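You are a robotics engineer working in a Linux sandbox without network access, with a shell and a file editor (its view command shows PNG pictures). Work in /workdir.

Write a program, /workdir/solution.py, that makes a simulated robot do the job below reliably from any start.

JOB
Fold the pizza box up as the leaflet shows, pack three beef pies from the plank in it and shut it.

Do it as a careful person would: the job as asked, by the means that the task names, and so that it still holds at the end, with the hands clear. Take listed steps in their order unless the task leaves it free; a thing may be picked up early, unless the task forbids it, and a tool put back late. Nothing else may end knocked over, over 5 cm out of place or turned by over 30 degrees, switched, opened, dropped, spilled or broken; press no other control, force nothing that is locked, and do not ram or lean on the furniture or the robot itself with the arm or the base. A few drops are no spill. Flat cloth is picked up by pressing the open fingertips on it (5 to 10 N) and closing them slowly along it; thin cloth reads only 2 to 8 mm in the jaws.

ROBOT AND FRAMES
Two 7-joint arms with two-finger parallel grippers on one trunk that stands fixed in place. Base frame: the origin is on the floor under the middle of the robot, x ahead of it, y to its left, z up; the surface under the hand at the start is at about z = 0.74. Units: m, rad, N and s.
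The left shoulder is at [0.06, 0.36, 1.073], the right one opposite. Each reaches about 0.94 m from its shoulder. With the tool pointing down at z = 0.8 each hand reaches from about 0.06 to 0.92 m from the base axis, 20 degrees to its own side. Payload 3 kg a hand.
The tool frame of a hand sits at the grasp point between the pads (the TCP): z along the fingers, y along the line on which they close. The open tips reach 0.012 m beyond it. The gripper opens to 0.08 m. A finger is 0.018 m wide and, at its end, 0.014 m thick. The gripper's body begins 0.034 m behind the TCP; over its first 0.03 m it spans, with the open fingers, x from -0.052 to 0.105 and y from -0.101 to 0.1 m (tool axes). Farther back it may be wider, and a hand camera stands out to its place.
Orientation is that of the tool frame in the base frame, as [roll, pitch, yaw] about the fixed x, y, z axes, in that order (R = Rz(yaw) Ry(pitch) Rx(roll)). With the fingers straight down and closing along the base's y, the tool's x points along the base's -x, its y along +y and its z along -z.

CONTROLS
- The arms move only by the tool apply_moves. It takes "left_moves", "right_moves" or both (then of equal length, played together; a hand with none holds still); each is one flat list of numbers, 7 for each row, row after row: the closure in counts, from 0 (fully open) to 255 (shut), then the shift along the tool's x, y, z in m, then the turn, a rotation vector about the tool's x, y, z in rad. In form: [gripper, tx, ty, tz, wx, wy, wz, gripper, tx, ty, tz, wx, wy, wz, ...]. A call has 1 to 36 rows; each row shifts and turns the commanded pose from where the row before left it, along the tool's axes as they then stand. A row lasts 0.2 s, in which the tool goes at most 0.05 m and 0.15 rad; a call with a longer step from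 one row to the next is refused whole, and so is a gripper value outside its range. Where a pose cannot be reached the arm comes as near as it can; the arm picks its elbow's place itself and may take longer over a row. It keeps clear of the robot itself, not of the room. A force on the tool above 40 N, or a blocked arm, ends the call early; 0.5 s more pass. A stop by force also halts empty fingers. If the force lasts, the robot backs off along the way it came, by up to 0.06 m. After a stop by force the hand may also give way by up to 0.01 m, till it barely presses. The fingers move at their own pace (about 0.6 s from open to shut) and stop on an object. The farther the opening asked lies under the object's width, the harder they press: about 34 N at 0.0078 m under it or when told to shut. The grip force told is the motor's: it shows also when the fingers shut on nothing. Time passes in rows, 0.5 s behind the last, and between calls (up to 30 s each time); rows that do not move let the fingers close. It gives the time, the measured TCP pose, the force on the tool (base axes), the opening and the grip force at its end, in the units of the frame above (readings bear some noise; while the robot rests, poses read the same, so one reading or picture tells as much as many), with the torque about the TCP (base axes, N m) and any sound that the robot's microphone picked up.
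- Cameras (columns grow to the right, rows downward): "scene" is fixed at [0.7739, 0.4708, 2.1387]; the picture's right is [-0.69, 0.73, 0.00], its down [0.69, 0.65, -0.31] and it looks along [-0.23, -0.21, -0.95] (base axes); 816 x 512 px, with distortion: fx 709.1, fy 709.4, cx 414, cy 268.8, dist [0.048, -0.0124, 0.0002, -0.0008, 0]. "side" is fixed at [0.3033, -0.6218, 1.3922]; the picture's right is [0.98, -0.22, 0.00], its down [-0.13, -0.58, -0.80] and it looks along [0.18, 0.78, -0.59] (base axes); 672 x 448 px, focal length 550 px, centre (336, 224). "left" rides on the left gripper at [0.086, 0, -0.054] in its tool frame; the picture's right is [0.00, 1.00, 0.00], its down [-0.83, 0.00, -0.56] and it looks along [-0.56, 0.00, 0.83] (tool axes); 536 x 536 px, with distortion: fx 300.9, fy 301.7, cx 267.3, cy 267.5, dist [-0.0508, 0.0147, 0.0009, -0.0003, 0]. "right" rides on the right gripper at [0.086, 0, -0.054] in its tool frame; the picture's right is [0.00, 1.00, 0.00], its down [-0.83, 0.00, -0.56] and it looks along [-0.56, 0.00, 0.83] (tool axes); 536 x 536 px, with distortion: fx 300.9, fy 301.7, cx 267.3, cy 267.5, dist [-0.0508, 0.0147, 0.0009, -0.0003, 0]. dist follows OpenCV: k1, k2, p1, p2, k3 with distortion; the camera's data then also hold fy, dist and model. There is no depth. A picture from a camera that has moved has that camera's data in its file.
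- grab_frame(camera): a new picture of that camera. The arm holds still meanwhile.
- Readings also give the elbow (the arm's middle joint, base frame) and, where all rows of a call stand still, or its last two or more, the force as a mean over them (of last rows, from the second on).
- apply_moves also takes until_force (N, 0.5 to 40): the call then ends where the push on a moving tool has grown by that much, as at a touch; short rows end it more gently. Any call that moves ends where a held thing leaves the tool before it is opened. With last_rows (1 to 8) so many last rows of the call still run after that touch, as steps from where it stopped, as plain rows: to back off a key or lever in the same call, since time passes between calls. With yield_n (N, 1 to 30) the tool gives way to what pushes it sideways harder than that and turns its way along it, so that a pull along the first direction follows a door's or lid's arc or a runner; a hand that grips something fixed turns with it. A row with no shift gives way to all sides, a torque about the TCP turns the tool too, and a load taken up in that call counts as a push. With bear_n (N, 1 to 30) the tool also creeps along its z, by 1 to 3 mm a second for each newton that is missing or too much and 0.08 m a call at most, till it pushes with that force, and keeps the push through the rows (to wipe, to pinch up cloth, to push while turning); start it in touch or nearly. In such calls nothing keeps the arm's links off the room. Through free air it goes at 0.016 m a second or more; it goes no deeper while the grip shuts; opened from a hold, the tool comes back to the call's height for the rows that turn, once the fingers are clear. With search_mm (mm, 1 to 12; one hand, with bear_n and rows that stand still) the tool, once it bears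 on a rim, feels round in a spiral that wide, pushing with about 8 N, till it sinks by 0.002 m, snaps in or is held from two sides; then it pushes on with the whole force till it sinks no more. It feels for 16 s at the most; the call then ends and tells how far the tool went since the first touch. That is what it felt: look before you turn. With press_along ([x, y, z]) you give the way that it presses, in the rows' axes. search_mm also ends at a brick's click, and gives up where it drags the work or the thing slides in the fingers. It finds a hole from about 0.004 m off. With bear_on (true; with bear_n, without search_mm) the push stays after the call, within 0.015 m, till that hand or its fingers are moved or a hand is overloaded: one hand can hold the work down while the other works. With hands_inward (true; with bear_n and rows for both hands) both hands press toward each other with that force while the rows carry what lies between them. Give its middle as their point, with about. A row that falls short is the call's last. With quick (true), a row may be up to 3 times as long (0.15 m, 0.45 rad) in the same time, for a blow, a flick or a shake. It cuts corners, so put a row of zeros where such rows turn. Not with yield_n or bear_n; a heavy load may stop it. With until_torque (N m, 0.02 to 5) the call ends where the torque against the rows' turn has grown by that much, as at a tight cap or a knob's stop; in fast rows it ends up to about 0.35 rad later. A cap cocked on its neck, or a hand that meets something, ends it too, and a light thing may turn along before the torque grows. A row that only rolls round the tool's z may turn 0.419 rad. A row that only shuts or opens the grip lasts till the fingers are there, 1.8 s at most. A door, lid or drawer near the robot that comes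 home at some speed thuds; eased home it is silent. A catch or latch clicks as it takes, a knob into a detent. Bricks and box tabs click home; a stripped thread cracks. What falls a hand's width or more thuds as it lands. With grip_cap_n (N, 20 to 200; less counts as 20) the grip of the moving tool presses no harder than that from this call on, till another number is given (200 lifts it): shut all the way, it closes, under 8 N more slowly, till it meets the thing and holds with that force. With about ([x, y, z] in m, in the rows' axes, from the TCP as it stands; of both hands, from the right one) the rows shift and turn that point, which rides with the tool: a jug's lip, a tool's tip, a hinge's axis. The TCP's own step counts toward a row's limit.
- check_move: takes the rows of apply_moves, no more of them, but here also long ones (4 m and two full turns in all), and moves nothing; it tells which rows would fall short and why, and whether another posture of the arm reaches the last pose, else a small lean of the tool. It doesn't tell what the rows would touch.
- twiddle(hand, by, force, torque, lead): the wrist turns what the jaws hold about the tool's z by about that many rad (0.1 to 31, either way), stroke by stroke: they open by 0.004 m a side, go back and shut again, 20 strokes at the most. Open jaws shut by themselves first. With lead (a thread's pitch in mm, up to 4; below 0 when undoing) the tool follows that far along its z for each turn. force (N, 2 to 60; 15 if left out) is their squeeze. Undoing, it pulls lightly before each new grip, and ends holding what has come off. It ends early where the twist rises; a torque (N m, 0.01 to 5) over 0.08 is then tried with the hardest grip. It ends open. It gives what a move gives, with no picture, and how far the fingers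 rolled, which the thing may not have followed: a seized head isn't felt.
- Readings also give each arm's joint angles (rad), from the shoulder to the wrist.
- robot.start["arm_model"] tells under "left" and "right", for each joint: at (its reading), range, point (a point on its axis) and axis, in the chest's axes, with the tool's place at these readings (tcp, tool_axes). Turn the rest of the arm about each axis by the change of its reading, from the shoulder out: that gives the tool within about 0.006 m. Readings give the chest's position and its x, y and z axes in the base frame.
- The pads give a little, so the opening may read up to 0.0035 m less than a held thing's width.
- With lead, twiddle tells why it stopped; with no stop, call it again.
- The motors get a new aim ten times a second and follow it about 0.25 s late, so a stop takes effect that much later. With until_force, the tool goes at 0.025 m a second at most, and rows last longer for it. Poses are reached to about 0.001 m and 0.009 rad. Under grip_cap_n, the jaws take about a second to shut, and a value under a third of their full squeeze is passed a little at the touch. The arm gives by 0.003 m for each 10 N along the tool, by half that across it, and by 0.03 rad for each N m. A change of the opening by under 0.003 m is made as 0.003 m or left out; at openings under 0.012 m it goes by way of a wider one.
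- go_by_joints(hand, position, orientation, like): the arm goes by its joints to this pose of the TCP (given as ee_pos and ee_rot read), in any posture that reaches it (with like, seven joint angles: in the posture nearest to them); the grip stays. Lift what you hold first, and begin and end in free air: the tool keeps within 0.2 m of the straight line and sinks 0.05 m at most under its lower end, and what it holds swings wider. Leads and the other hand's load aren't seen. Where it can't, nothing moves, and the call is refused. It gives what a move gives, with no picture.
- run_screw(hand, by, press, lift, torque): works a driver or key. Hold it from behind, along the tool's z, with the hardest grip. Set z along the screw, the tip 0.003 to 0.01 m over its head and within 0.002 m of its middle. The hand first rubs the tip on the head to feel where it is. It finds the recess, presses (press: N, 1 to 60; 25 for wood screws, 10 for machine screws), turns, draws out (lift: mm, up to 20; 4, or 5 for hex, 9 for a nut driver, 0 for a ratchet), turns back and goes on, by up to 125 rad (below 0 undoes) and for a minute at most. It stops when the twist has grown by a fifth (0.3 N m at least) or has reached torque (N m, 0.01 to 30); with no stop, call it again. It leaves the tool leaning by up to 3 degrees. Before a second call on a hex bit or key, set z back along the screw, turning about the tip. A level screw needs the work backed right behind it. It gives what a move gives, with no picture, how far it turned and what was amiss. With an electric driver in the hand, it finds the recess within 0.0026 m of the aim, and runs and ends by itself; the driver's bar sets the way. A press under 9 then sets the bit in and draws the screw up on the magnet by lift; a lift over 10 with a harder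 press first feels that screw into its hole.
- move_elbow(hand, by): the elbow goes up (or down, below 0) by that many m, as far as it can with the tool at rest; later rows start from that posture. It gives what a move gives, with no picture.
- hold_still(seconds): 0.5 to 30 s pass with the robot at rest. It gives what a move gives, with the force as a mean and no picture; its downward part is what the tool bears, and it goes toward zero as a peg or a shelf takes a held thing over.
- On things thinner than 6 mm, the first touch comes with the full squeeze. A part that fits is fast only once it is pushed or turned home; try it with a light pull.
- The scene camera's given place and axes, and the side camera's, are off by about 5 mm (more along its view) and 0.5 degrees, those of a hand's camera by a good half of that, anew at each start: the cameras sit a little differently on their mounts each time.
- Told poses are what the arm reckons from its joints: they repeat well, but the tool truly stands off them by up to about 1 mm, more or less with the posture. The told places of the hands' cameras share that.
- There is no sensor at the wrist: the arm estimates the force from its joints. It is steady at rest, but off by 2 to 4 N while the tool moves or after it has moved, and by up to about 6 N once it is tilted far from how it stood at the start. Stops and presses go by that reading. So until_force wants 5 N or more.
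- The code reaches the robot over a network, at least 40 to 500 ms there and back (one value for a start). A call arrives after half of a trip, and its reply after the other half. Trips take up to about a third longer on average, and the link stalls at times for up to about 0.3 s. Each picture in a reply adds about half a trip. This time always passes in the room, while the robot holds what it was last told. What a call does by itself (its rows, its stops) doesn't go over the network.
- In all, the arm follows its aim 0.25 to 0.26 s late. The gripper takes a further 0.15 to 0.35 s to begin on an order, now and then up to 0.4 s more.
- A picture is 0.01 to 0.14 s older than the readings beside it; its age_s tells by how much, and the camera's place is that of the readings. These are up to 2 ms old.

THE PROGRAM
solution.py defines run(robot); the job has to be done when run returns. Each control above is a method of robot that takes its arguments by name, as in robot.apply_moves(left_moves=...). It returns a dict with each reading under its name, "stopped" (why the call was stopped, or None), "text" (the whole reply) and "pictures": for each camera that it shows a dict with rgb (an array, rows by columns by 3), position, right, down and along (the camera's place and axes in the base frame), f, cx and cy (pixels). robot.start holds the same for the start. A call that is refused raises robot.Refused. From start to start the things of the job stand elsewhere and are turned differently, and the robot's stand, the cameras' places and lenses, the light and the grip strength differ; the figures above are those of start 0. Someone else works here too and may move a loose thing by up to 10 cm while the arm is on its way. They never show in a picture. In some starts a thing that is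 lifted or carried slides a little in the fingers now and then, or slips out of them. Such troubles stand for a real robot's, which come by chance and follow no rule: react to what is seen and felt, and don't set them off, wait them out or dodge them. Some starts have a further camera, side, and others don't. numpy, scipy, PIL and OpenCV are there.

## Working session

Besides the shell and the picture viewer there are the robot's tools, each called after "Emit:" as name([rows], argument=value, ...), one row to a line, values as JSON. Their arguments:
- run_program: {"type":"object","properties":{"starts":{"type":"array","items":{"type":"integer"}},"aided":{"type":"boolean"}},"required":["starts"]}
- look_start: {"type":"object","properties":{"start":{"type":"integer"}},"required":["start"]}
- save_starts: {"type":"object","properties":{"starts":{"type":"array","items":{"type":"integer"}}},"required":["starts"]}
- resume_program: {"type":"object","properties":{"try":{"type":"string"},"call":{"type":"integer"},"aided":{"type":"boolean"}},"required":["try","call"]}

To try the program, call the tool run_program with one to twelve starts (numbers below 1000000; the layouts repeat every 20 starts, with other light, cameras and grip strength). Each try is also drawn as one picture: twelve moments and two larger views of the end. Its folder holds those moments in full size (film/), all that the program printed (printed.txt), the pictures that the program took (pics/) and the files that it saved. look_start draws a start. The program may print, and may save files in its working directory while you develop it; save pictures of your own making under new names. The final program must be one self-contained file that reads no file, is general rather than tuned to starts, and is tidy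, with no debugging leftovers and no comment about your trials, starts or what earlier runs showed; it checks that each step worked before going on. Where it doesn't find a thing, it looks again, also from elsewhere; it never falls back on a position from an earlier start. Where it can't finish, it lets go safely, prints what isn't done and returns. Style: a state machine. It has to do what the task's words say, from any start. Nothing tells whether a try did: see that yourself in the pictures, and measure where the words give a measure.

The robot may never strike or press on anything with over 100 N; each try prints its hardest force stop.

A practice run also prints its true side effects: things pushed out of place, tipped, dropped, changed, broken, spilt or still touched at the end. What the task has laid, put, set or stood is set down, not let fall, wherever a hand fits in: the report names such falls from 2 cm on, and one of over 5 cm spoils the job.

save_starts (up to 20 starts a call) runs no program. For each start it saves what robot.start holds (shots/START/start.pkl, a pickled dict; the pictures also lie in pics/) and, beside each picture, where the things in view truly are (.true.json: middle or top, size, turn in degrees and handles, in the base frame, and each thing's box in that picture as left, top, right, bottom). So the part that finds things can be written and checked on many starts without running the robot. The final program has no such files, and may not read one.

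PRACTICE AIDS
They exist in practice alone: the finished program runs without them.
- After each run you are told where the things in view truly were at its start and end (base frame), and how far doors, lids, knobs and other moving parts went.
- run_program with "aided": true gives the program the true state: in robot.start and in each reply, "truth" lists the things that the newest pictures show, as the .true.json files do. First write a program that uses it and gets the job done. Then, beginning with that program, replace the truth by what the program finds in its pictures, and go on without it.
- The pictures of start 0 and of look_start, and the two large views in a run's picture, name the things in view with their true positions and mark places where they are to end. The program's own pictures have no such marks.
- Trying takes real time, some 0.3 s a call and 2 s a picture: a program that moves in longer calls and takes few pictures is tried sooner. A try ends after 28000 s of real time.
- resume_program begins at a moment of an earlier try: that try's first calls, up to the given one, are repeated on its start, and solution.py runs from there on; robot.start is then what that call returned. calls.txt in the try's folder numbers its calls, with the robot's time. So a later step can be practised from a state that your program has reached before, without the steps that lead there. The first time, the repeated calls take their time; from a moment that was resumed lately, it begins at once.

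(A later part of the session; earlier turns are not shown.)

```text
truly, at the end (base frame, m): pizza box middle [0.501, 0.031, 0.741], turned -179.0 degrees; beef pie middle [0.458, 0.065, 0.757], turned 77.0 degrees; pizza box inside top [0.501, 0.029, 0.743], turned -179.0 degrees; beef pie middle [0.542, 0.065, 0.757], turned 38.0 degrees; beef pie middle [0.502, 0.005, 0.757], turned -3.0 degrees; pizza box wall top middle [0.498, 0.124, 0.79], turned to 79.8 degrees (shut 90.0, open 0.0); pizza box lid middle [0.501, 0.026, 0.789], turned to 90.0 degrees (shut 90.0, open 0.0); pizza box lid flap middle [0.499, 0.114, 0.769], turned to 99.2 degrees (shut 90.0, open 0.0); pizza box inner wall middle [0.499, 0.121, 0.767], turned to 99.2 degrees (shut 90.0, open 0.0); pizza box front wall middle [0.498, 0.128, 0.766], turned to 89.5 degrees (shut 90.0, open 0.0); pizza box right front ear middle [0.436, 0.123, 0.766], turned to 89.6 degrees (shut 90.0, open 0.0); pizza box left front ear middle [0.561, 0.126, 0.766], turned to 89.6 degrees (shut 90.0, open 0.0); pizza box right lid wing middle [0.413, 0.027, 0.77], turned to 87.7 degrees (shut 90.0, open 0.0); pizza box left lid wing middle [0.588, 0.031, 0.77], turned to 87.7 degrees (shut 90.0, open 0.0); pizza box right side middle [0.409, 0.029, 0.766], turned to 89.2 degrees (shut 90.0, open 0.0); pizza box left side middle [0.592, 0.033, 0.766], turned to 89.2 degrees (shut 90.0, open 0.0)
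truly, parts that move: pizza box right back ear turns from 90 (shut) to 0 (open) degrees: 0 at the start, -1.1 to 157.9 on the way, 90.9 at the end; pizza box right lid wing turns from 90 (shut) to 0 (open) degrees: 0 at the start, -0.3 to 94 on the way, 87.7 at the end; pizza box back wall turns from 90 (shut) to 0 (open) degrees: -0 at the start, -0.9 to 90.5 on the way, 90.4 at the end; pizza box lid turns from 90 (shut) to 0 (open) degrees: 0 at the start, -2 to 90 on the way, 90 at the end; pizza box right side turns from 90 (shut) to 0 (open) degrees: 0 at the start, 0 to 135.1 on the way, 89.2 at the end; pizza box right front ear turns from 90 (shut) to 0 (open) degrees: -0 at the start, -1 to 157.3 on the way, 89.6 at the end; pizza box lid flap turns from 90 (shut) to 0 (open) degrees: 0 at the start, 0 to 172 on the way, 99.2 at the end; pizza box inner wall turns from 90 (shut) to 0 (open) degrees: 0 at the start, 0 to 108.5 on the way, 99.2 at the end
The box is folded, packed and shut.

start 65: the program ran to its end; ended at 706 s after 341 calls; force stops 0; side effects: none; picture: runs/130_start65/film.png
truly, at the start (base frame, m): pizza box middle [0.467, 0.004, 0.741], turned 159.0 degrees; beef pie middle [0.364, 0.327, 0.766], turned 92.0 degrees; pizza box inside top [0.467, 0.003, 0.743], turned 159.0 degrees; beef pie middle [0.462, 0.342, 0.766], turned 132.0 degrees; beef pie middle [0.56, 0.333, 0.766], turned 172.0 degrees; pizza box left side middle [0.575, -0.036, 0.741], turned to 0.0 degrees (shut 90.0, open 0.0); pizza box left front ear middle [0.618, 0.078, 0.741], turned to -0.0 degrees (shut 90.0, open 0.0); box leaflet middle [0.855, -0.004, 0.873], turned -74.0 degrees; pizza box left back ear middle [0.533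, -0.149, 0.741], turned to 0.0 degrees (shut 90.0, open 0.0); pizza box front wall middle [0.51, 0.117, 0.741], turned to -0.0 degrees (shut 90.0, open 0.0); pizza box wall top middle [0.519, 0.143, 0.741], turned to -0.0 degrees (shut 90.0, open 0.0); pizza box inner wall middle [0.529, 0.168, 0.741], turned to 0.0 degrees (shut 90.0, open 0.0); pizza box back wall middle [0.425, -0.109, 0.741], turned to -0.0 degrees (shut 90.0, open 0.0); plank middle [0.462, 0.336, 0.746], turned -88.0 degrees; pizza box right side middle [0.359, 0.045, 0.741], turned to 0.0 degrees (shut 90.0, open 0.0); pizza box left lid wing middle [0.482, -0.257, 0.741], turned to 0.0 degrees (shut 90.0, open 0.0)
truly, at the end (base frame, m): pizza box middle [0.436, 0.022, 0.741], turned -177.0 degrees; beef pie middle [0.389, 0.054, 0.757], turned 95.0 degrees; pizza box inside top [0.436, 0.02, 0.743], turned -177.0 degrees; beef pie middle [0.476, 0.058, 0.757], turned 174.0 degrees; beef pie middle [0.436, -0.004, 0.757], turned 124.0 degrees; pizza box wall top middle [0.43, 0.115, 0.79], turned to 81.0 degrees (shut 90.0, open 0.0); pizza box lid middle [0.436, 0.018, 0.789], turned to 89.8 degrees (shut 90.0, open 0.0); pizza box lid flap middle [0.431, 0.106, 0.769], turned to 99.1 degrees (shut 90.0, open 0.0); pizza box inner wall middle [0.43, 0.112, 0.767], turned to 98.0 degrees (shut 90.0, open 0.0); pizza box front wall middle [0.43, 0.119, 0.766], turned to 89.5 degrees (shut 90.0, open 0.0); pizza box right front ear middle [0.368, 0.112, 0.766], turned to 89.6 degrees (shut 90.0, open 0.0); pizza box left front ear middle [0.493, 0.119, 0.766], turned to 89.6 degrees (shut 90.0, open 0.0); pizza box right lid wing middle [0.348, 0.015, 0.77], turned to 87.6 degrees (shut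 90.0, open 0.0); pizza box left lid wing middle [0.524, 0.026, 0.77], turned to 87.6 degrees (shut 90.0, open 0.0); pizza box right side middle [0.344, 0.017, 0.766], turned to 89.1 degrees (shut 90.0, open 0.0); pizza box back wall middle [0.442, -0.074, 0.766], turned to 90.5 degrees (shut 90.0, open 0.0)
truly, parts that move: pizza box left side turns from 90 (shut) to 0 (open) degrees: 0 at the start, 0 to 140 on the way, 89.1 at the end; pizza box left front ear turns from 90 (shut) to 0 (open) degrees: -0 at the start, -8.3 to 157.2 on the way, 89.6 at the end; pizza box left back ear turns from 90 (shut) to 0 (open) degrees: 0 at the start, -8.6 to 157.2 on the way, 90 at the end; pizza box front wall turns from 90 (shut) to 0 (open) degrees: -0 at the start, -0.2 to 90.6 on the way, 89.5 at the end; pizza box wall top turns from 90 (shut) to 0 (open) degrees: -0 at the start, -0.2 to 95.5 on the way, 81 at the end; pizza box inner wall turns from 90 (shut) to 0 (open) degrees: 0 at the start, 0 to 108.3 on the way, 98 at the end; pizza box back wall turns from 90 (shut) to 0 (open) degrees: -0 at the start, -2.5 to 90.5 on the way, 90.5 at the end; pizza box right side turns from 90 (shut) to 0 (open) degrees: 0 at the start, 0 to 130.6 on the way, 89.1 at the end
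The box is folded, packed and shut.

start 133: the program ran to its end; ended at 638 s after 318 calls; force stops 2, the hardest at 40 N; side effects: pressed on wallx+ with the arm or base; picture: runs/130_start133/film.png
truly, at the start (base frame, m): pizza box middle [0.462, -0.012, 0.741], turned -177.0 degrees; beef pie middle [0.536, 0.318, 0.766], turned -100.0 degrees; pizza box inside top [0.462, -0.014, 0.743], turned -177.0 degrees; beef pie middle [0.344, 0.354, 0.766], turned -20.0 degrees; beef pie middle [0.438, 0.324, 0.766], turned -60.0 degrees; pizza box back wall middle [0.468, -0.133, 0.741], turned to -0.0 degrees (shut 90.0, open 0.0); plank middle [0.439, 0.33, 0.746], turned 80.0 degrees; pizza box left side middle [0.578, -0.007, 0.741], turned to 0.0 degrees (shut 90.0, open 0.0); pizza box left back ear middle [0.584, -0.127, 0.741], turned to 0.0 degrees (shut 90.0, open 0.0); pizza box right side middle [0.347, -0.018, 0.741], turned to 0.0 degrees (shut 90.0, open 0.0); pizza box right back ear middle [0.353, -0.138, 0.741], turned to 0.0 degrees (shut 90.0, open 0.0); pizza box front wall middle [0.456, 0.108, 0.741], turned to -0.0 degrees (shut 90.0, open 0.0); pizza box lid middle [0.474, -0.248, 0.741], turned to 0.0 degrees (shut 90.0, open 0.0); box leaflet middle [0.769, -0.043, 0.873], turned -85.0 degrees; pizza box wall top middle [0.455, 0.136, 0.741], turned to -0.0 degrees (shut 90.0, open 0.0); pizza box left front ear middle [0.571, 0.116, 0.741], turned to -0.0 degrees (shut 90.0, open 0.0)
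truly, at the end (base frame, m): pizza box middle [0.44, -0.023, 0.741], turned -179.0 degrees; beef pie middle [0.398, 0.007, 0.757], turned -100.0 degrees; pizza box inside top [0.44, -0.025, 0.743], turned -179.0 degrees; beef pie middle [0.482, 0.008, 0.757], turned -60.0 degrees; beef pie middle [0.344, 0.354, 0.766], turned -20.0 degrees; pizza box lid flap middle [0.445, -0.282, 0.902], turned to 99.9 degrees (shut 90.0, open 0.0); plank middle [0.439, 0.33, 0.746], turned 80.0 degrees; pizza box lid middle [0.444, -0.228, 0.829], turned to 5.0 degrees (shut 90.0, open 0.0); pizza box left lid wing middle [0.545, -0.22, 0.842], turned to 44.5 degrees (shut 90.0, open 0.0); pizza box right lid wing middle [0.343, -0.225, 0.841], turned to 40.8 degrees (shut 90.0, open 0.0); pizza box right front ear middle [0.376, 0.069, 0.766], turned to 89.6 degrees (shut 90.0, open 0.0); pizza box wall top middle [0.439, 0.07, 0.79], turned to 80.3 degrees (shut 90.0, open 0.0); pizza box front wall middle [0.438, 0.074, 0.766], turned to 89.5 degrees (shut 90.0, open 0.0); pizza box inner wall middle [0.439, 0.066, 0.767], turned to 98.7 degrees (shut 90.0, open 0.0); pizza box left front ear middle [0.501, 0.071, 0.766], turned to 89.9 degrees (shut 90.0, open 0.0); pizza box back wall middle [0.443, -0.139, 0.756], turned to 35.8 degrees (shut 90.0, open 0.0)
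truly, parts that move: pizza box back wall turns from 90 (shut) to 0 (open) degrees: -0 at the start, -2.6 to 35.9 on the way, 35.8 at the end; pizza box left side turns from 90 (shut) to 0 (open) degrees: 0 at the start, 0 to 139 on the way, 88.6 at the end; pizza box left back ear turns from 90 (shut) to 0 (open) degrees: 0 at the start, -6.8 to 156.8 on the way, 90 at the end; pizza box right side turns from 90 (shut) to 0 (open) degrees: 0 at the start, 0 to 136.1 on the way, 88.7 at the end; pizza box right back ear turns from 90 (shut) to 0 (open) degrees: 0 at the start, -2.4 to 156.8 on the way, 89.9 at the end; pizza box front wall turns from 90 (shut) to 0 (open) degrees: -0 at the start, -0.4 to 90.6 on the way, 89.5 at the end; pizza box lid turns from 90 (shut) to 0 (open) degrees: 0 at the start, -1.9 to 18.1 on the way, 5 at the end; pizza box wall top turns from 90 (shut) to 0 (open) degrees: -0 at the start, -0.1 to 90.5 on the way, 80.3 at the end
While folding the flap: stopped in row 12 (left hand): the force on the tool passed its limit at 40 N (the readings are from after the stop); the commanded pose is now the measured one
While folding the flap: stopped in row 5 (right hand): the force on the tool passed its limit at 40 N (the readings are from after the stop); the commanded pose is now the measured one
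While packing the pies: stopped in row 13 (left hand): the arm was blocked (forearm on something outside); the commanded pose is now the measured one
While letting go: stopped in row 3 (left hand): the arm was blocked (forearm on something outside); the commanded pose is now the measured one
While packing the pies: stopped in row 13 (left hand): the arm was blocked (forearm on something outside); the commanded pose is now the measured one
While letting go: stopped in row 3 (left hand): the arm was blocked (forearm on something outside); the commanded pose is now the measured one
While packing the pies: stopped in row 3 (left hand): the arm was blocked; the commanded pose is now the measured one

start 74: the program ran to its end; ended at 702 s after 342 calls; force stops 1, the hardest at 40 N; side effects: none; picture: runs/130_start74/film.png
truly, at the start (base frame, m): pizza box middle [0.496, 0.024, 0.741], turned 152.0 degrees; beef pie middle [0.583, 0.506, 0.766], turned -123.0 degrees; pizza box inside top [0.495, 0.023, 0.743], turned 152.0 degrees; beef pie middle [0.506, 0.326, 0.766], turned 157.0 degrees; beef pie middle [0.533, 0.421, 0.766], turned -163.0 degrees; box leaflet middle [0.798, -0.007, 0.873], turned -94.0 degrees; plank middle [0.539, 0.418, 0.746], turned -23.0 degrees; pizza box left side middle [0.598, -0.03, 0.741], turned to 0.0 degrees (shut 90.0, open 0.0); pizza box left back ear middle [0.542, -0.136, 0.741], turned to 0.0 degrees (shut 90.0, open 0.0); pizza box left front ear middle [0.656, 0.078, 0.741], turned to -0.0 degrees (shut 90.0, open 0.0); pizza box back wall middle [0.44, -0.083, 0.741], turned to -0.0 degrees (shut 90.0, open 0.0); pizza box front wall middle [0.553, 0.131, 0.741], turned to -0.0 degrees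 (shut 90.0, open 0.0); pizza box wall top middle [0.565, 0.155, 0.741], turned to -0.0 degrees (shut 90.0, open 0.0); pizza box inner wall middle [0.578, 0.179, 0.741], turned to 0.0 degrees (shut 90.0, open 0.0); pizza box left lid wing middle [0.477, -0.237, 0.741], turned to 0.0 degrees (shut 90.0, open 0.0); pizza box right front ear middle [0.451, 0.186, 0.741], turned to -0.0 degrees (shut 90.0, open 0.0)
truly, at the end (base frame, m): pizza box middle [0.443, 0.022, 0.741], turned -178.0 degrees; beef pie middle [0.4, 0.056, 0.757], turned 158.0 degrees; pizza box inside top [0.443, 0.021, 0.743], turned -178.0 degrees; beef pie middle [0.482, 0.058, 0.757], turned 118.0 degrees; beef pie middle [0.444, -0.004, 0.757], turned 148.0 degrees; pizza box wall top middle [0.44, 0.116, 0.79], turned to 79.4 degrees (shut 90.0, open 0.0); pizza box lid middle [0.443, 0.018, 0.79], turned to 89.5 degrees (shut 90.0, open 0.0); pizza box lid flap middle [0.44, 0.106, 0.771], turned to 99.9 degrees (shut 90.0, open 0.0); pizza box inner wall middle [0.44, 0.112, 0.767], turned to 99.6 degrees (shut 90.0, open 0.0); pizza box front wall middle [0.44, 0.119, 0.766], turned to 89.5 degrees (shut 90.0, open 0.0); pizza box left front ear middle [0.503, 0.117, 0.766], turned to 89.6 degrees (shut 90.0, open 0.0); pizza box right front ear middle [0.378, 0.114, 0.766], turned to 89.6 degrees (shut 90.0, open 0.0); pizza box left lid wing middle [0.531, 0.023, 0.771], turned to 87.6 degrees (shut 90.0, open 0.0); pizza box right lid wing middle [0.355, 0.018, 0.771], turned to 87.6 degrees (shut 90.0, open 0.0); pizza box back wall middle [0.445, -0.074, 0.766], turned to 90.3 degrees (shut 90.0, open 0.0); pizza box left side middle [0.535, 0.025, 0.766], turned to 89.1 degrees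 (shut 90.0, open 0.0)
truly, parts that move: pizza box left side turns from 90 (shut) to 0 (open) degrees: 0 at the start, 0 to 138.4 on the way, 89.1 at the end; pizza box left back ear turns from 90 (shut) to 0 (open) degrees: 0 at the start, -5.9 to 157.1 on the way, 89.8 at the end; pizza box left front ear turns from 90 (shut) to 0 (open) degrees: -0 at the start, -5.7 to 157.7 on the way, 89.6 at the end; pizza box back wall turns from 90 (shut) to 0 (open) degrees: -0 at the start, -0.8 to 90.5 on the way, 90.3 at the end; pizza box front wall turns from 90 (shut) to 0 (open) degrees: -0 at the start, -0.2 to 90.6 on the way, 89.5 at the end; pizza box wall top turns from 90 (shut) to 0 (open) degrees: -0 at the start, -0.2 to 89.9 on the way, 79.4 at the end; pizza box inner wall turns from 90 (shut) to 0 (open) degrees: 0 at the start, 0 to 110.7 on the way, 99.6 at the end; pizza box left lid wing turns from 90 (shut) to 0 (open) degrees: 0 at the start, 0 to 100.7 on the way, 87.6 at the end
While sliding the card within reach: stopped in row 5 (left hand): the force on the tool passed its limit at 40 N (the readings are from after the stop); the commanded pose is now the measured one
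The box is folded, packed and shut.

start 76: the program ran to its end; ended at 760 s after 320 calls; force stops 0; side effects: none; picture: runs/130_start76/film.png
truly, at the start (base frame, m): pizza box middle [0.423, 0.032, 0.741], turned -173.0 degrees; beef pie middle [0.445, 0.422, 0.766], turned 47.0 degrees; pizza box inside top [0.423, 0.03, 0.743], turned -173.0 degrees; beef pie middle [0.421, 0.518, 0.766], turned 7.0 degrees; beef pie middle [0.445, 0.323, 0.766], turned 87.0 degrees; plank middle [0.439, 0.421, 0.746], turned -173.0 degrees; pizza box front wall middle [0.408, 0.152, 0.741], turned to -0.0 degrees (shut 90.0, open 0.0); pizza box right side middle [0.308, 0.017, 0.741], turned to 0.0 degrees (shut 90.0, open 0.0); pizza box wall top middle [0.404, 0.179, 0.741], turned to -0.0 degrees (shut 90.0, open 0.0); pizza box left side middle [0.538, 0.046, 0.741], turned to 0.0 degrees (shut 90.0, open 0.0); pizza box back wall middle [0.438, -0.088, 0.741], turned to -0.0 degrees (shut 90.0, open 0.0); pizza box right front ear middle [0.293, 0.139, 0.741], turned to -0.0 degrees (shut 90.0, open 0.0); pizza box inner wall middle [0.401, 0.205, 0.741], turned to 0.0 degrees (shut 90.0, open 0.0); pizza box left front ear middle [0.522, 0.167, 0.741], turned to -0.0 degrees (shut 90.0, open 0.0); pizza box right back ear middle [0.323, -0.102, 0.741], turned to 0.0 degrees (shut 90.0, open 0.0); pizza box left back ear middle [0.552, -0.073, 0.741], turned to 0.0 degrees (shut 90.0, open 0.0)
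truly, at the end (base frame, m): pizza box middle [0.441, 0.023, 0.741], turned -178.0 degrees; beef pie middle [0.397, 0.055, 0.757], turned 89.0 degrees; pizza box inside top [0.441, 0.022, 0.743], turned -178.0 degrees; beef pie middle [0.482, 0.06, 0.757], turned -31.0 degrees; beef pie middle [0.444, -0.003, 0.757], turned -80.0 degrees; pizza box wall top middle [0.437, 0.117, 0.79], turned to 80.2 degrees (shut 90.0, open 0.0); pizza box lid middle [0.441, 0.019, 0.79], turned to 89.5 degrees (shut 90.0, open 0.0); pizza box lid flap middle [0.438, 0.107, 0.77], turned to 98.9 degrees (shut 90.0, open 0.0); pizza box inner wall middle [0.437, 0.113, 0.767], turned to 98.8 degrees (shut 90.0, open 0.0); pizza box front wall middle [0.437, 0.12, 0.766], turned to 89.5 degrees (shut 90.0, open 0.0); pizza box right front ear middle [0.375, 0.114, 0.766], turned to 89.6 degrees (shut 90.0, open 0.0); pizza box left front ear middle [0.5, 0.119, 0.766], turned to 89.6 degrees (shut 90.0, open 0.0); pizza box right lid wing middle [0.353, 0.019, 0.771], turned to 87.6 degrees (shut 90.0, open 0.0); pizza box left lid wing middle [0.529, 0.025, 0.771], turned to 87.6 degrees (shut 90.0, open 0.0); pizza box back wall middle [0.445, -0.073, 0.766], turned to 90.4 degrees (shut 90.0, open 0.0); pizza box right side middle [0.349, 0.02, 0.766], turned to 89.1 degrees (shut 90.0, open 0.0)
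truly, parts that move: pizza box front wall turns from 90 (shut) to 0 (open) degrees: -0 at the start, -0 to 90.6 on the way, 89.5 at the end; pizza box right side turns from 90 (shut) to 0 (open) degrees: 0 at the start, 0 to 137 on the way, 89.1 at the end; pizza box wall top turns from 90 (shut) to 0 (open) degrees: -0 at the start, -0.2 to 89.7 on the way, 80.2 at the end; pizza box left side turns from 90 (shut) to 0 (open) degrees: 0 at the start, 0 to 138.1 on the way, 89.1 at the end; pizza box back wall turns from 90 (shut) to 0 (open) degrees: -0 at the start, -0.7 to 90.5 on the way, 90.4 at the end; pizza box right front ear turns from 90 (shut) to 0 (open) degrees: -0 at the start, -3.7 to 157.2 on the way, 89.6 at the end; pizza box inner wall turns from 90 (shut) to 0 (open) degrees: 0 at the start, 0 to 107.1 on the way, 98.8 at the end; pizza box left front ear turns from 90 (shut) to 0 (open) degrees: -0 at the start, -5.3 to 158.1 on the way, 89.6 at the end
The box is folded, packed and shut.

start 61: the program ran to its end; ended at 649 s after 332 calls; force stops 0; side effects: none; picture: runs/130_start61/film.png
truly, at the start (base frame, m): pizza box middle [0.531, 0.166, 0.741], turned -172.0 degrees; beef pie middle [0.501, 0.479, 0.766], turned 73.0 degrees; pizza box inside top [0.532, 0.165, 0.743], turned -172.0 degrees; beef pie middle [0.689, 0.423, 0.766], turned 153.0 degrees; beef pie middle [0.598, 0.463, 0.766], turned 113.0 degrees; pizza box right back ear middle [0.434, 0.031, 0.741], turned to 0.0 degrees (shut 90.0, open 0.0); pizza box back wall middle [0.549, 0.047, 0.741], turned to -0.0 degrees (shut 90.0, open 0.0); pizza box right side middle [0.417, 0.15, 0.741], turned to 0.0 degrees (shut 90.0, open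 0.0); plank middle [0.596, 0.457, 0.746], turned -107.0 degrees; pizza box right lid wing middle [0.461, -0.086, 0.741], turned to 0.0 degrees (shut 90.0, open 0.0); pizza box lid middle [0.565, -0.068, 0.741], turned to 0.0 degrees (shut 90.0, open 0.0); pizza box inner wall middle [0.506, 0.339, 0.741], turned to 0.0 degrees (shut 90.0, open 0.0); pizza box left back ear middle [0.663, 0.064, 0.741], turned to 0.0 degrees (shut 90.0, open 0.0); pizza box wall top middle [0.51, 0.313, 0.741], turned to -0.0 degrees (shut 90.0, open 0.0); pizza box left side middle [0.646, 0.183, 0.741], turned to 0.0 degrees (shut 90.0, open 0.0); pizza box left lid wing middle [0.671, -0.055, 0.741], turned to 0.0 degrees (shut 90.0, open 0.0)
truly, at the end (base frame, m): pizza box middle [0.471, 0.026, 0.741], turned -178.0 degrees; beef pie middle [0.43, 0.057, 0.757], turned 90.0 degrees; pizza box inside top [0.471, 0.024, 0.743], turned -178.0 degrees; beef pie middle [0.513, 0.059, 0.757], turned 25.0 degrees; beef pie middle [0.473, -0.002, 0.757], turned -14.0 degrees; pizza box wall top middle [0.468, 0.119, 0.79], turned to 80.1 degrees (shut 90.0, open 0.0); pizza box lid middle [0.471, 0.021, 0.789], turned to 89.6 degrees (shut 90.0, open 0.0); pizza box lid flap middle [0.468, 0.109, 0.77], turned to 100.0 degrees (shut 90.0, open 0.0); pizza box inner wall middle [0.468, 0.115, 0.767], turned to 98.9 degrees (shut 90.0, open 0.0); pizza box front wall middle [0.468, 0.122, 0.766], turned to 89.5 degrees (shut 90.0, open 0.0); pizza box left front ear middle [0.531, 0.121, 0.766], turned to 89.6 degrees (shut 90.0, open 0.0); pizza box right front ear middle [0.405, 0.117, 0.766], turned to 89.6 degrees (shut 90.0, open 0.0); pizza box left lid wing middle [0.559,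 0.027, 0.77], turned to 87.6 degrees (shut 90.0, open 0.0); pizza box right lid wing middle [0.383, 0.022, 0.77], turned to 87.6 degrees (shut 90.0, open 0.0); pizza box left side middle [0.563, 0.029, 0.766], turned to 89.1 degrees (shut 90.0, open 0.0); pizza box right side middle [0.379, 0.023, 0.766], turned to 89.1 degrees (shut 90.0, open 0.0)
truly, parts that move: pizza box right back ear turns from 90 (shut) to 0 (open) degrees: 0 at the start, -0.7 to 157.3 on the way, 90.4 at the end; pizza box back wall turns from 90 (shut) to 0 (open) degrees: -0 at the start, -0.7 to 90.5 on the way, 90.5 at the end; pizza box right side turns from 90 (shut) to 0 (open) degrees: 0 at the start, 0 to 134.8 on the way, 89.1 at the end; pizza box right lid wing turns from 90 (shut) to 0 (open) degrees: 0 at the start, 0 to 98.8 on the way, 87.6 at the end; pizza box lid turns from 90 (shut) to 0 (open) degrees: 0 at the start, -2 to 89.6 on the way, 89.6 at the end; pizza box inner wall turns from 90 (shut) to 0 (open) degrees: 0 at the start, 0 to 107.7 on the way, 98.9 at the end; pizza box left back ear turns from 90 (shut) to 0 (open) degrees: 0 at the start, -5.3 to 157.6 on the way, 90.4 at the end; pizza box wall top turns from 90 (shut) to 0 (open) degrees: -0 at the start, -0.1 to 89.8 on the way, 80.1 at the end
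The box is folded, packed and shut.

start 64: the program ran to its end; ended at 665 s after 335 calls; force stops 2, the hardest at 40 N; side effects: none; picture: runs/130_start64/film.png
truly, at the start (base frame, m): pizza box middle [0.448, 0.072, 0.741], turned 180.0 degrees; beef pie middle [0.466, 0.363, 0.766], turned -23.0 degrees; pizza box inside top [0.448, 0.07, 0.743], turned 180.0 degrees; beef pie middle [0.656, 0.318, 0.766], turned -103.0 degrees; beef pie middle [0.558, 0.329, 0.766], turned -63.0 degrees; pizza box left side middle [0.563, 0.071, 0.741], turned to 0.0 degrees (shut 90.0, open 0.0); pizza box back wall middle [0.447, -0.049, 0.741], turned to -0.0 degrees (shut 90.0, open 0.0); pizza box left back ear middle [0.562, -0.049, 0.741], turned to 0.0 degrees (shut 90.0, open 0.0); pizza box inner wall middle [0.449, 0.247, 0.741], turned to 0.0 degrees (shut 90.0, open 0.0); plank middle [0.56, 0.335, 0.746], turned 77.0 degrees; pizza box right side middle [0.332, 0.073, 0.741], turned to 0.0 degrees (shut 90.0, open 0.0); pizza box front wall middle [0.449, 0.193, 0.741], turned to -0.0 degrees (shut 90.0, open 0.0); pizza box wall top middle [0.449, 0.22, 0.741], turned to -0.0 degrees (shut 90.0, open 0.0); box leaflet middle [0.73, -0.061, 0.873], turned -86.0 degrees; pizza box right back ear middle [0.331, -0.047, 0.741], turned to 0.0 degrees (shut 90.0, open 0.0); pizza box left front ear middle [0.564, 0.193, 0.741], turned to -0.0 degrees (shut 90.0, open 0.0)
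truly, at the end (base frame, m): pizza box middle [0.434, 0.026, 0.741], turned -179.0 degrees; beef pie middle [0.391, 0.061, 0.757], turned -102.0 degrees; pizza box inside top [0.434, 0.025, 0.743], turned -179.0 degrees; beef pie middle [0.475, 0.062, 0.757], turned -62.0 degrees; beef pie middle [0.434, 0.0, 0.757], turned -52.0 degrees; pizza box wall top middle [0.432, 0.12, 0.79], turned to 79.5 degrees (shut 90.0, open 0.0); pizza box lid middle [0.434, 0.022, 0.79], turned to 89.7 degrees (shut 90.0, open 0.0); pizza box lid flap middle [0.432, 0.11, 0.77], turned to 99.1 degrees (shut 90.0, open 0.0); pizza box inner wall middle [0.432, 0.116, 0.767], turned to 99.5 degrees (shut 90.0, open 0.0); pizza box front wall middle [0.432, 0.123, 0.766], turned to 89.5 degrees (shut 90.0, open 0.0); pizza box right front ear middle [0.369, 0.118, 0.766], turned to 89.6 degrees (shut 90.0, open 0.0); pizza box left front ear middle [0.494, 0.121, 0.766], turned to 89.6 degrees (shut 90.0, open 0.0); pizza box right lid wing middle [0.346, 0.023, 0.771], turned to 87.6 degrees (shut 90.0, open 0.0); pizza box left lid wing middle [0.522, 0.027, 0.771], turned to 87.6 degrees (shut 90.0, open 0.0); pizza box back wall middle [0.436, -0.07, 0.766], turned to 90.3 degrees (shut 90.0, open 0.0); pizza box right side middle [0.342, 0.024, 0.766], turned to 89.1 degrees (shut 90.0, open 0.0)
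truly, parts that move: pizza box left side turns from 90 (shut) to 0 (open) degrees: 0 at the start, 0 to 137.6 on the way, 89.1 at the end; pizza box back wall turns from 90 (shut) to 0 (open) degrees: -0 at the start, -1.2 to 90.5 on the way, 90.3 at the end; pizza box left back ear turns from 90 (shut) to 0 (open) degrees: 0 at the start, -4.7 to 157.8 on the way, 90 at the end; pizza box inner wall turns from 90 (shut) to 0 (open) degrees: 0 at the start, 0 to 108.4 on the way, 99.5 at the end; pizza box right side turns from 90 (shut) to 0 (open) degrees: 0 at the start, 0 to 136 on the way, 89.1 at the end; pizza box front wall turns from 90 (shut) to 0 (open) degrees: -0 at the start, -0.1 to 90.7 on the way, 89.5 at the end; pizza box wall top turns from 90 (shut) to 0 (open) degrees: -0 at the start, -0.3 to 86.3 on the way, 79.5 at the end; pizza box right back ear turns from 90 (shut) to 0 (open) degrees: 0 at the start, -2.3 to 155.4 on the way, 90.1 at the end
While folding the front ears: stopped in row 11 (right hand): the force on the tool passed its limit at 40 N (the readings are from after the stop); the commanded pose is now the measured one
The box is folded, packed and shut.
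```

```bash
cd /workdir; cut -c1-230 runs/130_start70/log.txt; echo; grep -E "buckle|bend_pair|fold_sides|pinch" runs/130_start70/trace.txt | cut -c1-260 | head -40
```

```text
calib         t=22 box 606 196 -9.1 
find          t=33 box 606 196 -9.1 
place         t=63 box 606 196 -9.1 
place         t=95 box 496 -19 -0.2 
sides         t=138 box 514 -18 0.2 fS=87 fBe=-9 nS=67 nW=0 nBe=1 !TRUE [ 0.   0.3 -0.3] fFe=-10
  TROUBLE a flap has not come up
sides         t=162 box 521 -19 -0.1  !TRUE [ 0.1  0.5 -0.3] fFe=-10
  TROUBLE a flap has not come up
sides         t=187 box 528 -20 -0.4  !TRUE [-0.   0.5 -0.3] fFe=-10
  TROUBLE a flap has not come up
sides         t=209 box 535 -20 -0.9  !TRUE [ 0.1  0.4 -0.2] fFe=-10
  TROUBLE a flap has not come up
sides         t=235 box 543 -21 -1.2  !TRUE [ 0.1  0.5 -0.3] fFe=-10

100 line_up/fold_sides l[150 21 119] e[-0.1 0.7 -0.6] F[0 -0 1] w79.9 g0 r[-151 -21 119] e[-0.6 -0.5 -0.6] F[-0 1 0] w79.6 g0 elb 18 -12 y238 q3 0.1 0.4 
102 feel_table/buckle l[153 -0 15] e[0.7 -0.3 -0.1] F[-0 1 2] w40.0 g0 r[-152 -0 15] e[0.6 -0.2 -0.6] F[1 1 1] w39.6 g0 elb 13 -45 y209 q3 0.1 0.2 
104 feel_table/buckle l[152 -1 13] e[-0.3 -0.5 2.8] F[-1 2 6] w40.0 g0 r[-153 1 11] e[-0.7 0.6 0.8] F[-0 1 -0] w39.6 g0 elb 14 -45 y209 q3 0.1 0.2 
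106 buckle/fold_sides l[146 1 18] e[4 0.8 2 ] F[11 -0 -0] w40.0 g0 r[-148 -0 16] e[-5.6 -0.3 -1.5] F[-12 1 -0] w39.6 g0 elb 13 -46 y210 q3 0.1 0.2 
109 buckle/fold_sides l[155 -1 25] e[-0.7 -0.6 0.6] F[-0 1 2] w40.0 g0 r[-157 0 25] e[-1 0.3 0.6] F[1 1 1] w39.6 g0 elb 15 -39 y212 q3 0.1 0.2 fS=14 nS=13
110 fold_sides/sides l[154 0 16] e[-0.9 0.1 0.7] F[-1 1 2] w40.0 g0 r[-156 -0 16] e[-0.6 -0.2 0.7] F[0 1 1] w39.6 g0 elb 18 -34 y213 q3 0.1 0.2 
112 bend_pair/fold_sides l[131 1 44] e[4.6 1.1 3.4] F[8 1 2] w40.0 g0 r[-130 0 41] e[-3.7 0 -0 ] F[-9 1 2] w39.6 g0 elb 18 -34 y218 q3 0.1 0.2 fS=57 nS=48
116 bend_pair/fold_sides l[84 0 40] e[7 0.1 7.4] F[11 0 12] w40.0 g0 r[-78 1 36] e[-1.9 0.8 1.1] F[-6 1 4] w39.6 g0 elb 90 30 y262 q3 0.5 -0.3 nS=113 fS=141 fBe=-6 fFe=-6
126 fold_sides/sides l[134 -0 42] e[-0.1 -0.4 -1 ] F[-1 0 0] w40.0 g0 r[-134 0 43] e[0.2 0.3 0.1] F[1 0 1] w39.6 g0 elb 59 -32 y251 q3 0.3 0.2 fS=86 nS=66 fBe=-10 fFe=-10
129 fall_out/fold_sides l[76 130 140] e[0 0.1 -0.2] F[-1 0 1] w40.0 g0 r[-76 -130 140] e[-0.3 -0.7 -0.2] F[1 1 -0] w39.6 g0 elb 48 1 y323 q3 0.4 0.2 
145 line_up/fold_sides l[150 20 120] e[-0.3 -0.3 -0.5] F[0 1 1] w79.9 g0 r[-150 -20 119] e[-0.2 0.2 -0.9] F[1 1 1] w79.6 g0 elb 2 -15 y224 q3 0.0 0.4 
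146 fold_sides/sides l[155 1 48] e[0.4 1.3 0.3] F[-1 0 1] w40.0 g0 r[-155 -1 46] e[-0.2 -0.6 -0.1] F[0 0 1] w39.6 g0 elb 3 -36 y206 q3 0.0 0.2 
149 bend_pair/fold_sides l[104 -1 49] e[-0 -0.8 -0.3] F[2 0 1] w40.0 g0 r[-103 0 50] e[0.7 0 0.7] F[-1 1 0] w39.6 g0 elb 74 -33 y264 q3 0.4 0.2 fS=98 nS=80
169 line_up/fold_sides l[151 21 120] e[0.9 0.5 0.3] F[0 1 2] w79.9 g0 r[-150 -20 119] e[0.1 0.3 -1 ] F[0 1 0] w79.6 g0 elb 1 -18 y222 q3 0.0 0.4 
170 fold_sides/sides l[155 -0 47] e[-0.1 -0.1 -0.9] F[-2 1 1] w40.0 g0 r[-156 -0 46] e[-0.6 -0.4 -0.1] F[-0 1 0] w39.6 g0 elb 2 -40 y204 q3 0.0 0.3 
173 bend_pair/fold_sides l[105 -0 50] e[0.3 -0.3 0.6] F[-0 0 1] w40.0 g0 r[-103 -1 50] e[0.6 -0.7 0.1] F[-1 1 0] w39.6 g0 elb 75 -37 y265 q3 0.4 0.2 fS=98 nS=80
191 line_up/fold_sides l[150 21 119] e[0.2 0.5 -0.8] F[-3 2 1] w79.9 g0 r[-149 -20 119] e[0.7 0.1 -0.6] F[-0 0 1] w79.6 g0 elb 22 -20 y239 q3 0.2 0.4 
192 fold_sides/sides l[155 0 48] e[0.4 0.2 0.3] F[-1 -1 1] w40.0 g0 r[-155 -0 45] e[0.3 -0.4 -0.2] F[-1 1 1] w39.6 g0 elb 21 -43 y220 q3 0.1 0.3 
195 bend_pair/fold_sides l[104 -0 50] e[-0.1 -0.4 0.4] F[1 2 1] w40.0 g0 r[-104 -0 49] e[-0.7 -0.3 -0.2] F[-2 1 -2] w39.6 g0 elb 79 -41 y268 q3 0.5 0.3 fS=97 nS=80
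216 line_up/fold_sides l[150 20 120] e[-0.2 0.2 -0.5] F[-1 0 1] w79.9 g0 r[-149 -20 118] e[1 0 -2] F[-0 1 1] w79.6 g0 elb 2 -23 y220 q3 0.0 0.4 
217 fold_sides/sides l[155 0 48] e[-0.3 0.2 -0.1] F[0 0 2] w40.0 g0 r[-155 -1 45] e[-0 -0.6 -0.3] F[0 -0 0] w39.6 g0 elb 2 -50 y203 q3 0.0 0.3 
220 bend_pair/fold_sides l[105 0 50] e[0.8 0 0.7] F[1 1 2] w40.0 g0 r[-103 -1 50] e[0.1 -0.7 0.7] F[-2 2 0] w39.6 g0 elb 81 -47 y270 q3 0.5 0.3 fS=97 nS=79
```

```bash
cd /workdir && cut -c1-260 runs/130_start133/log.txt | tail -28; echo; tail -42 runs/130_start133/trace.txt | cut -c1-230
```

```text
    stopped in row 12 (left hand): the force on the tool passed its limit at 40 N (the readings are from after the
  TROUBLE stopped in row 12 (left hand): the force on the tool passed its limit at 40 N (t
flap          t=407 box 440 -21 0.8 flap=14
STOP 417 fold_flap/flap r[-0 -380 13] e[0 0 0] F[-1 -0 -1] w20.5 g0 elb 59 4 y157 q3 0.3 0.1 
    stopped in row 5 (right hand): the force on the tool passed its limit at 40 N (the readings are from after the
  TROUBLE stopped in row 5 (right hand): the force on the tool passed its limit at 40 N (t
flap          t=431 box 441 -22 0.8 flap=15
flap          t=466 box 440 -22 0.9 flap=104
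lid_off_table t=502 box 441 -23 0.8 back=12 lid=-3
lid_up        t=543 box 441 -23 1.0 back=36 lid=5 flap=105
pack          t=576 box 441 -23 1.0  !TRUE [0.6 0.7 0.1] flap=100
pack          t=607 box 441 -23 1.0 flap=105
STOP 613 hover_over_pie/pack l[-83 367 129] e[0 0 0] F[-1 0 -1] w75.6 g0 r[ 0 -289 279] e[0 0 0] F[-0 2 0] w79.6 g0 elb 64 3 y425 q3 -0.6 0.0 
    stopped in row 13 (left hand): the arm was blocked (forearm on something outside); the commanded pose is now t the left forearm leant on something, up to 313 N
  TROUBLE stopped in row 13 (left hand): the arm was blocked (forearm on something outside
STOP 616 rise/let_go l[-82 366 139] e[0 0 0] F[-1 0 -1] w75.6 g0 elb 68 3 y430 q3 -0.6 0.0 
    stopped in row 3 (left hand): the arm was blocked (forearm on something outside); the commanded pose is now th the left forearm leant on something, up to 15 N
  NOTE t=620 the left forearm leant on something, up to 24 N
pack          t=624 box 441 -23 1.0 
STOP 632 hover_over_pie/pack l[-81 373 130] e[0 0 0] F[-1 1 -1] w75.6 g0 r[-0 -290 280] e[0 0 0] F[-1 1 -1] w79.6 g0 elb 69 4 y430 q3 -0.7 0.1 
    stopped in row 13 (left hand): the arm was blocked (forearm on something outside); the commanded pose is now t the left forearm leant on something, up to 63 N
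  TROUBLE stopped in row 13 (left hand): the arm was blocked (forearm on something outside
  NOTE t=633 the left forearm leant on something, up to 22 N
STOP 634 rise/let_go l[-82 371 132] e[0 0 0] F[-1 0 -0] w75.6 g0 elb 70 4 y431 q3 -0.7 0.1 
    stopped in row 3 (left hand): the arm was blocked (forearm on something outside); the commanded pose is now th the left forearm leant on something, up to 46 N
STOP 636 view/look l[-81 370 133] e[0 0 0] F[-1 1 0] w75.6 g0 r[-0 -289 294] e[0 0 0] F[1 1 -1] w79.6 g0 elb 57 4 y418 q3 -0.5 0.1 
    stopped in row 3 (left hand): the arm was blocked; the commanded pose is now the measured one the left forearm leant on something, up to 43 N
  TROUBLE stopped in row 3 (left hand): the arm was blocked; the commanded pose is now the

554 grip/pack l[101 340 30] e[-0.3 0.3 0.2] F[-1 0 -0] w50.5 g1 elb -7 3 y335 q3 -0.0 0.0 
554 grip/pack l[101 340 30] e[-0.3 0.3 0.2] F[-1 0 -0] w50.5 g1 elb -7 3 y335 q3 -0.0 0.0 
558 carry/pack l[101 340 64] e[-0.2 -0.1 -0.6] F[-1 -0 -2] w50.5 g2 elb -6 3 y338 q3 -0.1 0.0 
560 carry/pack l[36 198 66] e[0.3 -0.2 0.6] F[-1 1 -1] w50.5 g1 elb -2 3 y290 q3 -0.0 0.0 
562 carry/pack l[-43 31 80] e[-0.7 1.2 -0.4] F[-1 1 -1] w50.5 g1 elb 8 3 y239 q3 0.1 0.0 
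564 carry/pack l[-41 30 48] e[0.6 -0.3 0.3] F[-0 1 0] w50.5 g2 elb 9 3 y222 q3 0.1 0.0 
565 carry/pack l[-42 30 21] e[0.1 0.3 0.3] F[-1 1 0] w50.4 g1 elb 8 3 y208 q3 0.0 0.0 
567 grip/pack l[-42 30 21] e[0.1 0.4 0.3] F[-1 1 1] w64.4 g0 elb 8 3 y208 q3 0.0 0.0 
569 rise/pack l[-42 29 120] e[-0 -0.5 0.1] F[-1 -0 -0] w64.4 g0 elb 5 3 y258 q3 0.1 0.0 
573 view/look l[70 20 270] e[0.4 -0.1 0.3] F[-2 1 -1] w80.0 g0 r[70 -280 270] e[0.4 0.2 -0.1] F[2 1 -2] w79.6 g0 elb -5 -5 y249 q3 0.1 0.0 
576 view/look l[-1 69 270] e[-0.5 -0.5 -0.3] F[1 0 -1] w80.0 g0 r[-1 -220 270] e[-0.8 0 0.4] F[1 -1 -1] w79.6 g0 elb 8 6 y298 q3 0.1 0.1 
   pies [438. 313. 766.] [399.   9. 766.] [347. 353. 766.] true [398.   7. 757.] [344. 354. 766.] [438. 324. 766.]
581 hover_over_pie/pack l[2 336 130] e[-1 0.8 0 ] F[-2 -1 -0] w76.0 g0 r[ 0 -290 280] e[0.3 -0.4 -0.1] F[-1 -1 0] w79.6 g0 elb 6 3 y358 q3 -0.2 0.0 
   pies [439. 325. 766.] [351. 355. 766.] [399.   9. 766.] true [398.   7. 757.] [344. 354. 766.] [438. 324. 766.]
582 hover_over_pie/pack l[4 347 62] e[0.5 -0.3 -0.3] F[-2 0 0] w76.0 g0 elb -15 3 y332 q3 -0.2 0.0 
   pies [436. 325. 766.] [351. 355. 766.] [399.   9. 766.] true [398.   7. 757.] [344. 354. 766.] [438. 324. 766.]
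584 pack/attempt l[4 347 30] e[0.2 -0.2 -0.1] F[-1 0 -0] w76.0 g0 elb -18 3 y326 q3 -0.1 0.0 
587 grip/pack l[4 347 30] e[0.2 -0.2 -0.1] F[-1 0 -1] w50.6 g2 elb -18 3 y326 q3 -0.1 0.0 
587 grip/pack l[4 347 30] e[0.2 -0.2 -0.1] F[-1 0 -1] w50.6 g2 elb -18 3 y326 q3 -0.1 0.0 
590 carry/pack l[3 347 64] e[-0.2 -0.3 -0.6] F[-2 0 -2] w50.6 g2 elb -16 3 y332 q3 -0.2 0.0 
592 carry/pack l[20 214 66] e[0 0.1 0.6] F[-1 1 -2] w50.6 g2 elb -14 3 y285 q3 -0.1 0.0 
594 carry/pack l[43 30 80] e[0.9 0.4 0 ] F[-1 1 0] w50.6 g2 elb -10 3 y220 q3 -0.1 0.0 
595 carry/pack l[42 30 48] e[-0.3 -0 0 ] F[-1 0 -1] w50.6 g2 elb -10 3 y208 q3 -0.1 0.0 
597 carry/pack l[42 30 21] e[0.5 0.1 0 ] F[-0 1 1] w50.6 g2 elb -10 3 y198 q3 -0.1 0.0 
598 grip/pack l[42 30 21] e[0.5 0.1 0 ] F[0 0 -1] w63.6 g0 elb -10 3 y198 q3 -0.1 0.0 
600 rise/pack l[42 30 120] e[-0.3 0.2 -0.5] F[-1 -0 -1] w63.6 g0 elb -7 3 y237 q3 -0.1 0.0 
604 view/look l[70 20 271] e[0.4 -0 1 ] F[-1 1 -1] w79.6 g0 r[69 -280 270] e[-1.1 0.5 0.5] F[-1 2 -1] w79.6 g0 elb -14 -5 y242 q3 -0.0 0.0 
607 view/look l[1 70 269] e[0.9 0.2 -0.6] F[-1 0 1] w79.6 g0 r[ 1 -220 270] e[0.8 -0.5 0.4] F[-0 -1 -2] w79.6 g0 elb 4 6 y295 q3 -0.1 0.1 
   pies [481.  10. 766.] [399.   9. 766.] [351. 355. 766.] true [398.   7. 757.] [482.   8. 757.] [344. 354. 766.]
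STOP 613 hover_over_pie/pack l[-83 367 129] e[0 0 0] F[-1 0 -1] w75.6 g0 r[ 0 -289 279] e[0 0 0] F[-0 2 0] w79.6 g0 elb 64 3 y425 q3 -0.6 0.0 
614 rise/let_go r[-0 -290 293] e[-0.4 -1 -0.3] F[0 0 -2] w79.6 g0 elb 63 3 y424 q3 -0.6 0.0 
STOP 616 rise/let_go l[-82 366 139] e[0 0 0] F[-1 0 -1] w75.6 g0 elb 68 3 y430 q3 -0.6 0.0 
620 view/look l[69 20 270] e[-0.9 -0.2 -0.1] F[-1 1 -1] w79.6 g0 r[70 -280 271] e[0.2 0.3 0.6] F[1 -0 -0] w79.6 g0 elb -49 -4 y216 q3 -0.5 0.1 
624 view/look l[-0 70 270] e[-0.3 0.2 0.2] F[0 1 -1] w79.6 g0 r[ 0 -220 270] e[0.2 -0.4 0 ] F[-1 -0 -0] w79.6 g0 elb -7 7 y286 q3 -0.5 0.1 
   untwist left -0.5 -> 0.2 in 3.1 s None
   pies [482.  10. 766.] [399.   9. 766.] [351. 355. 766.] true [398.   7. 757.] [482.   8. 757.] [344. 354. 766.]
STOP 632 hover_over_pie/pack l[-81 373 130] e[0 0 0] F[-1 1 -1] w75.6 g0 r[-0 -290 280] e[0 0 0] F[-1 1 -1] w79.6 g0 elb 69 4 y430 q3 -0.7 0.1 
633 rise/let_go r[-1 -290 294] e[-0.6 0.1 0.3] F[-1 1 0] w79.6 g0 elb 69 4 y430 q3 -0.7 0.1 
STOP 634 rise/let_go l[-82 371 132] e[0 0 0] F[-1 0 -0] w75.6 g0 elb 70 4 y431 q3 -0.7 0.1 
STOP 636 view/look l[-81 370 133] e[0 0 0] F[-1 1 0] w75.6 g0 r[-0 -289 294] e[0 0 0] F[1 1 -1] w79.6 g0 elb 57 4 y418 q3 -0.5 0.1 
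637 rise/let_go r[-0 -290 308] e[0.2 -0.3 0.1] F[-0 1 -0] w79.6 g0 elb 57 5 y418 q3 -0.5 0.1 
638 rise/let_go l[-82 370 150] e[-0.5 -0.3 -0.3] F[-1 1 1] w75.6 g0 elb 66 5 y428 q3 -0.5 0.1 
```

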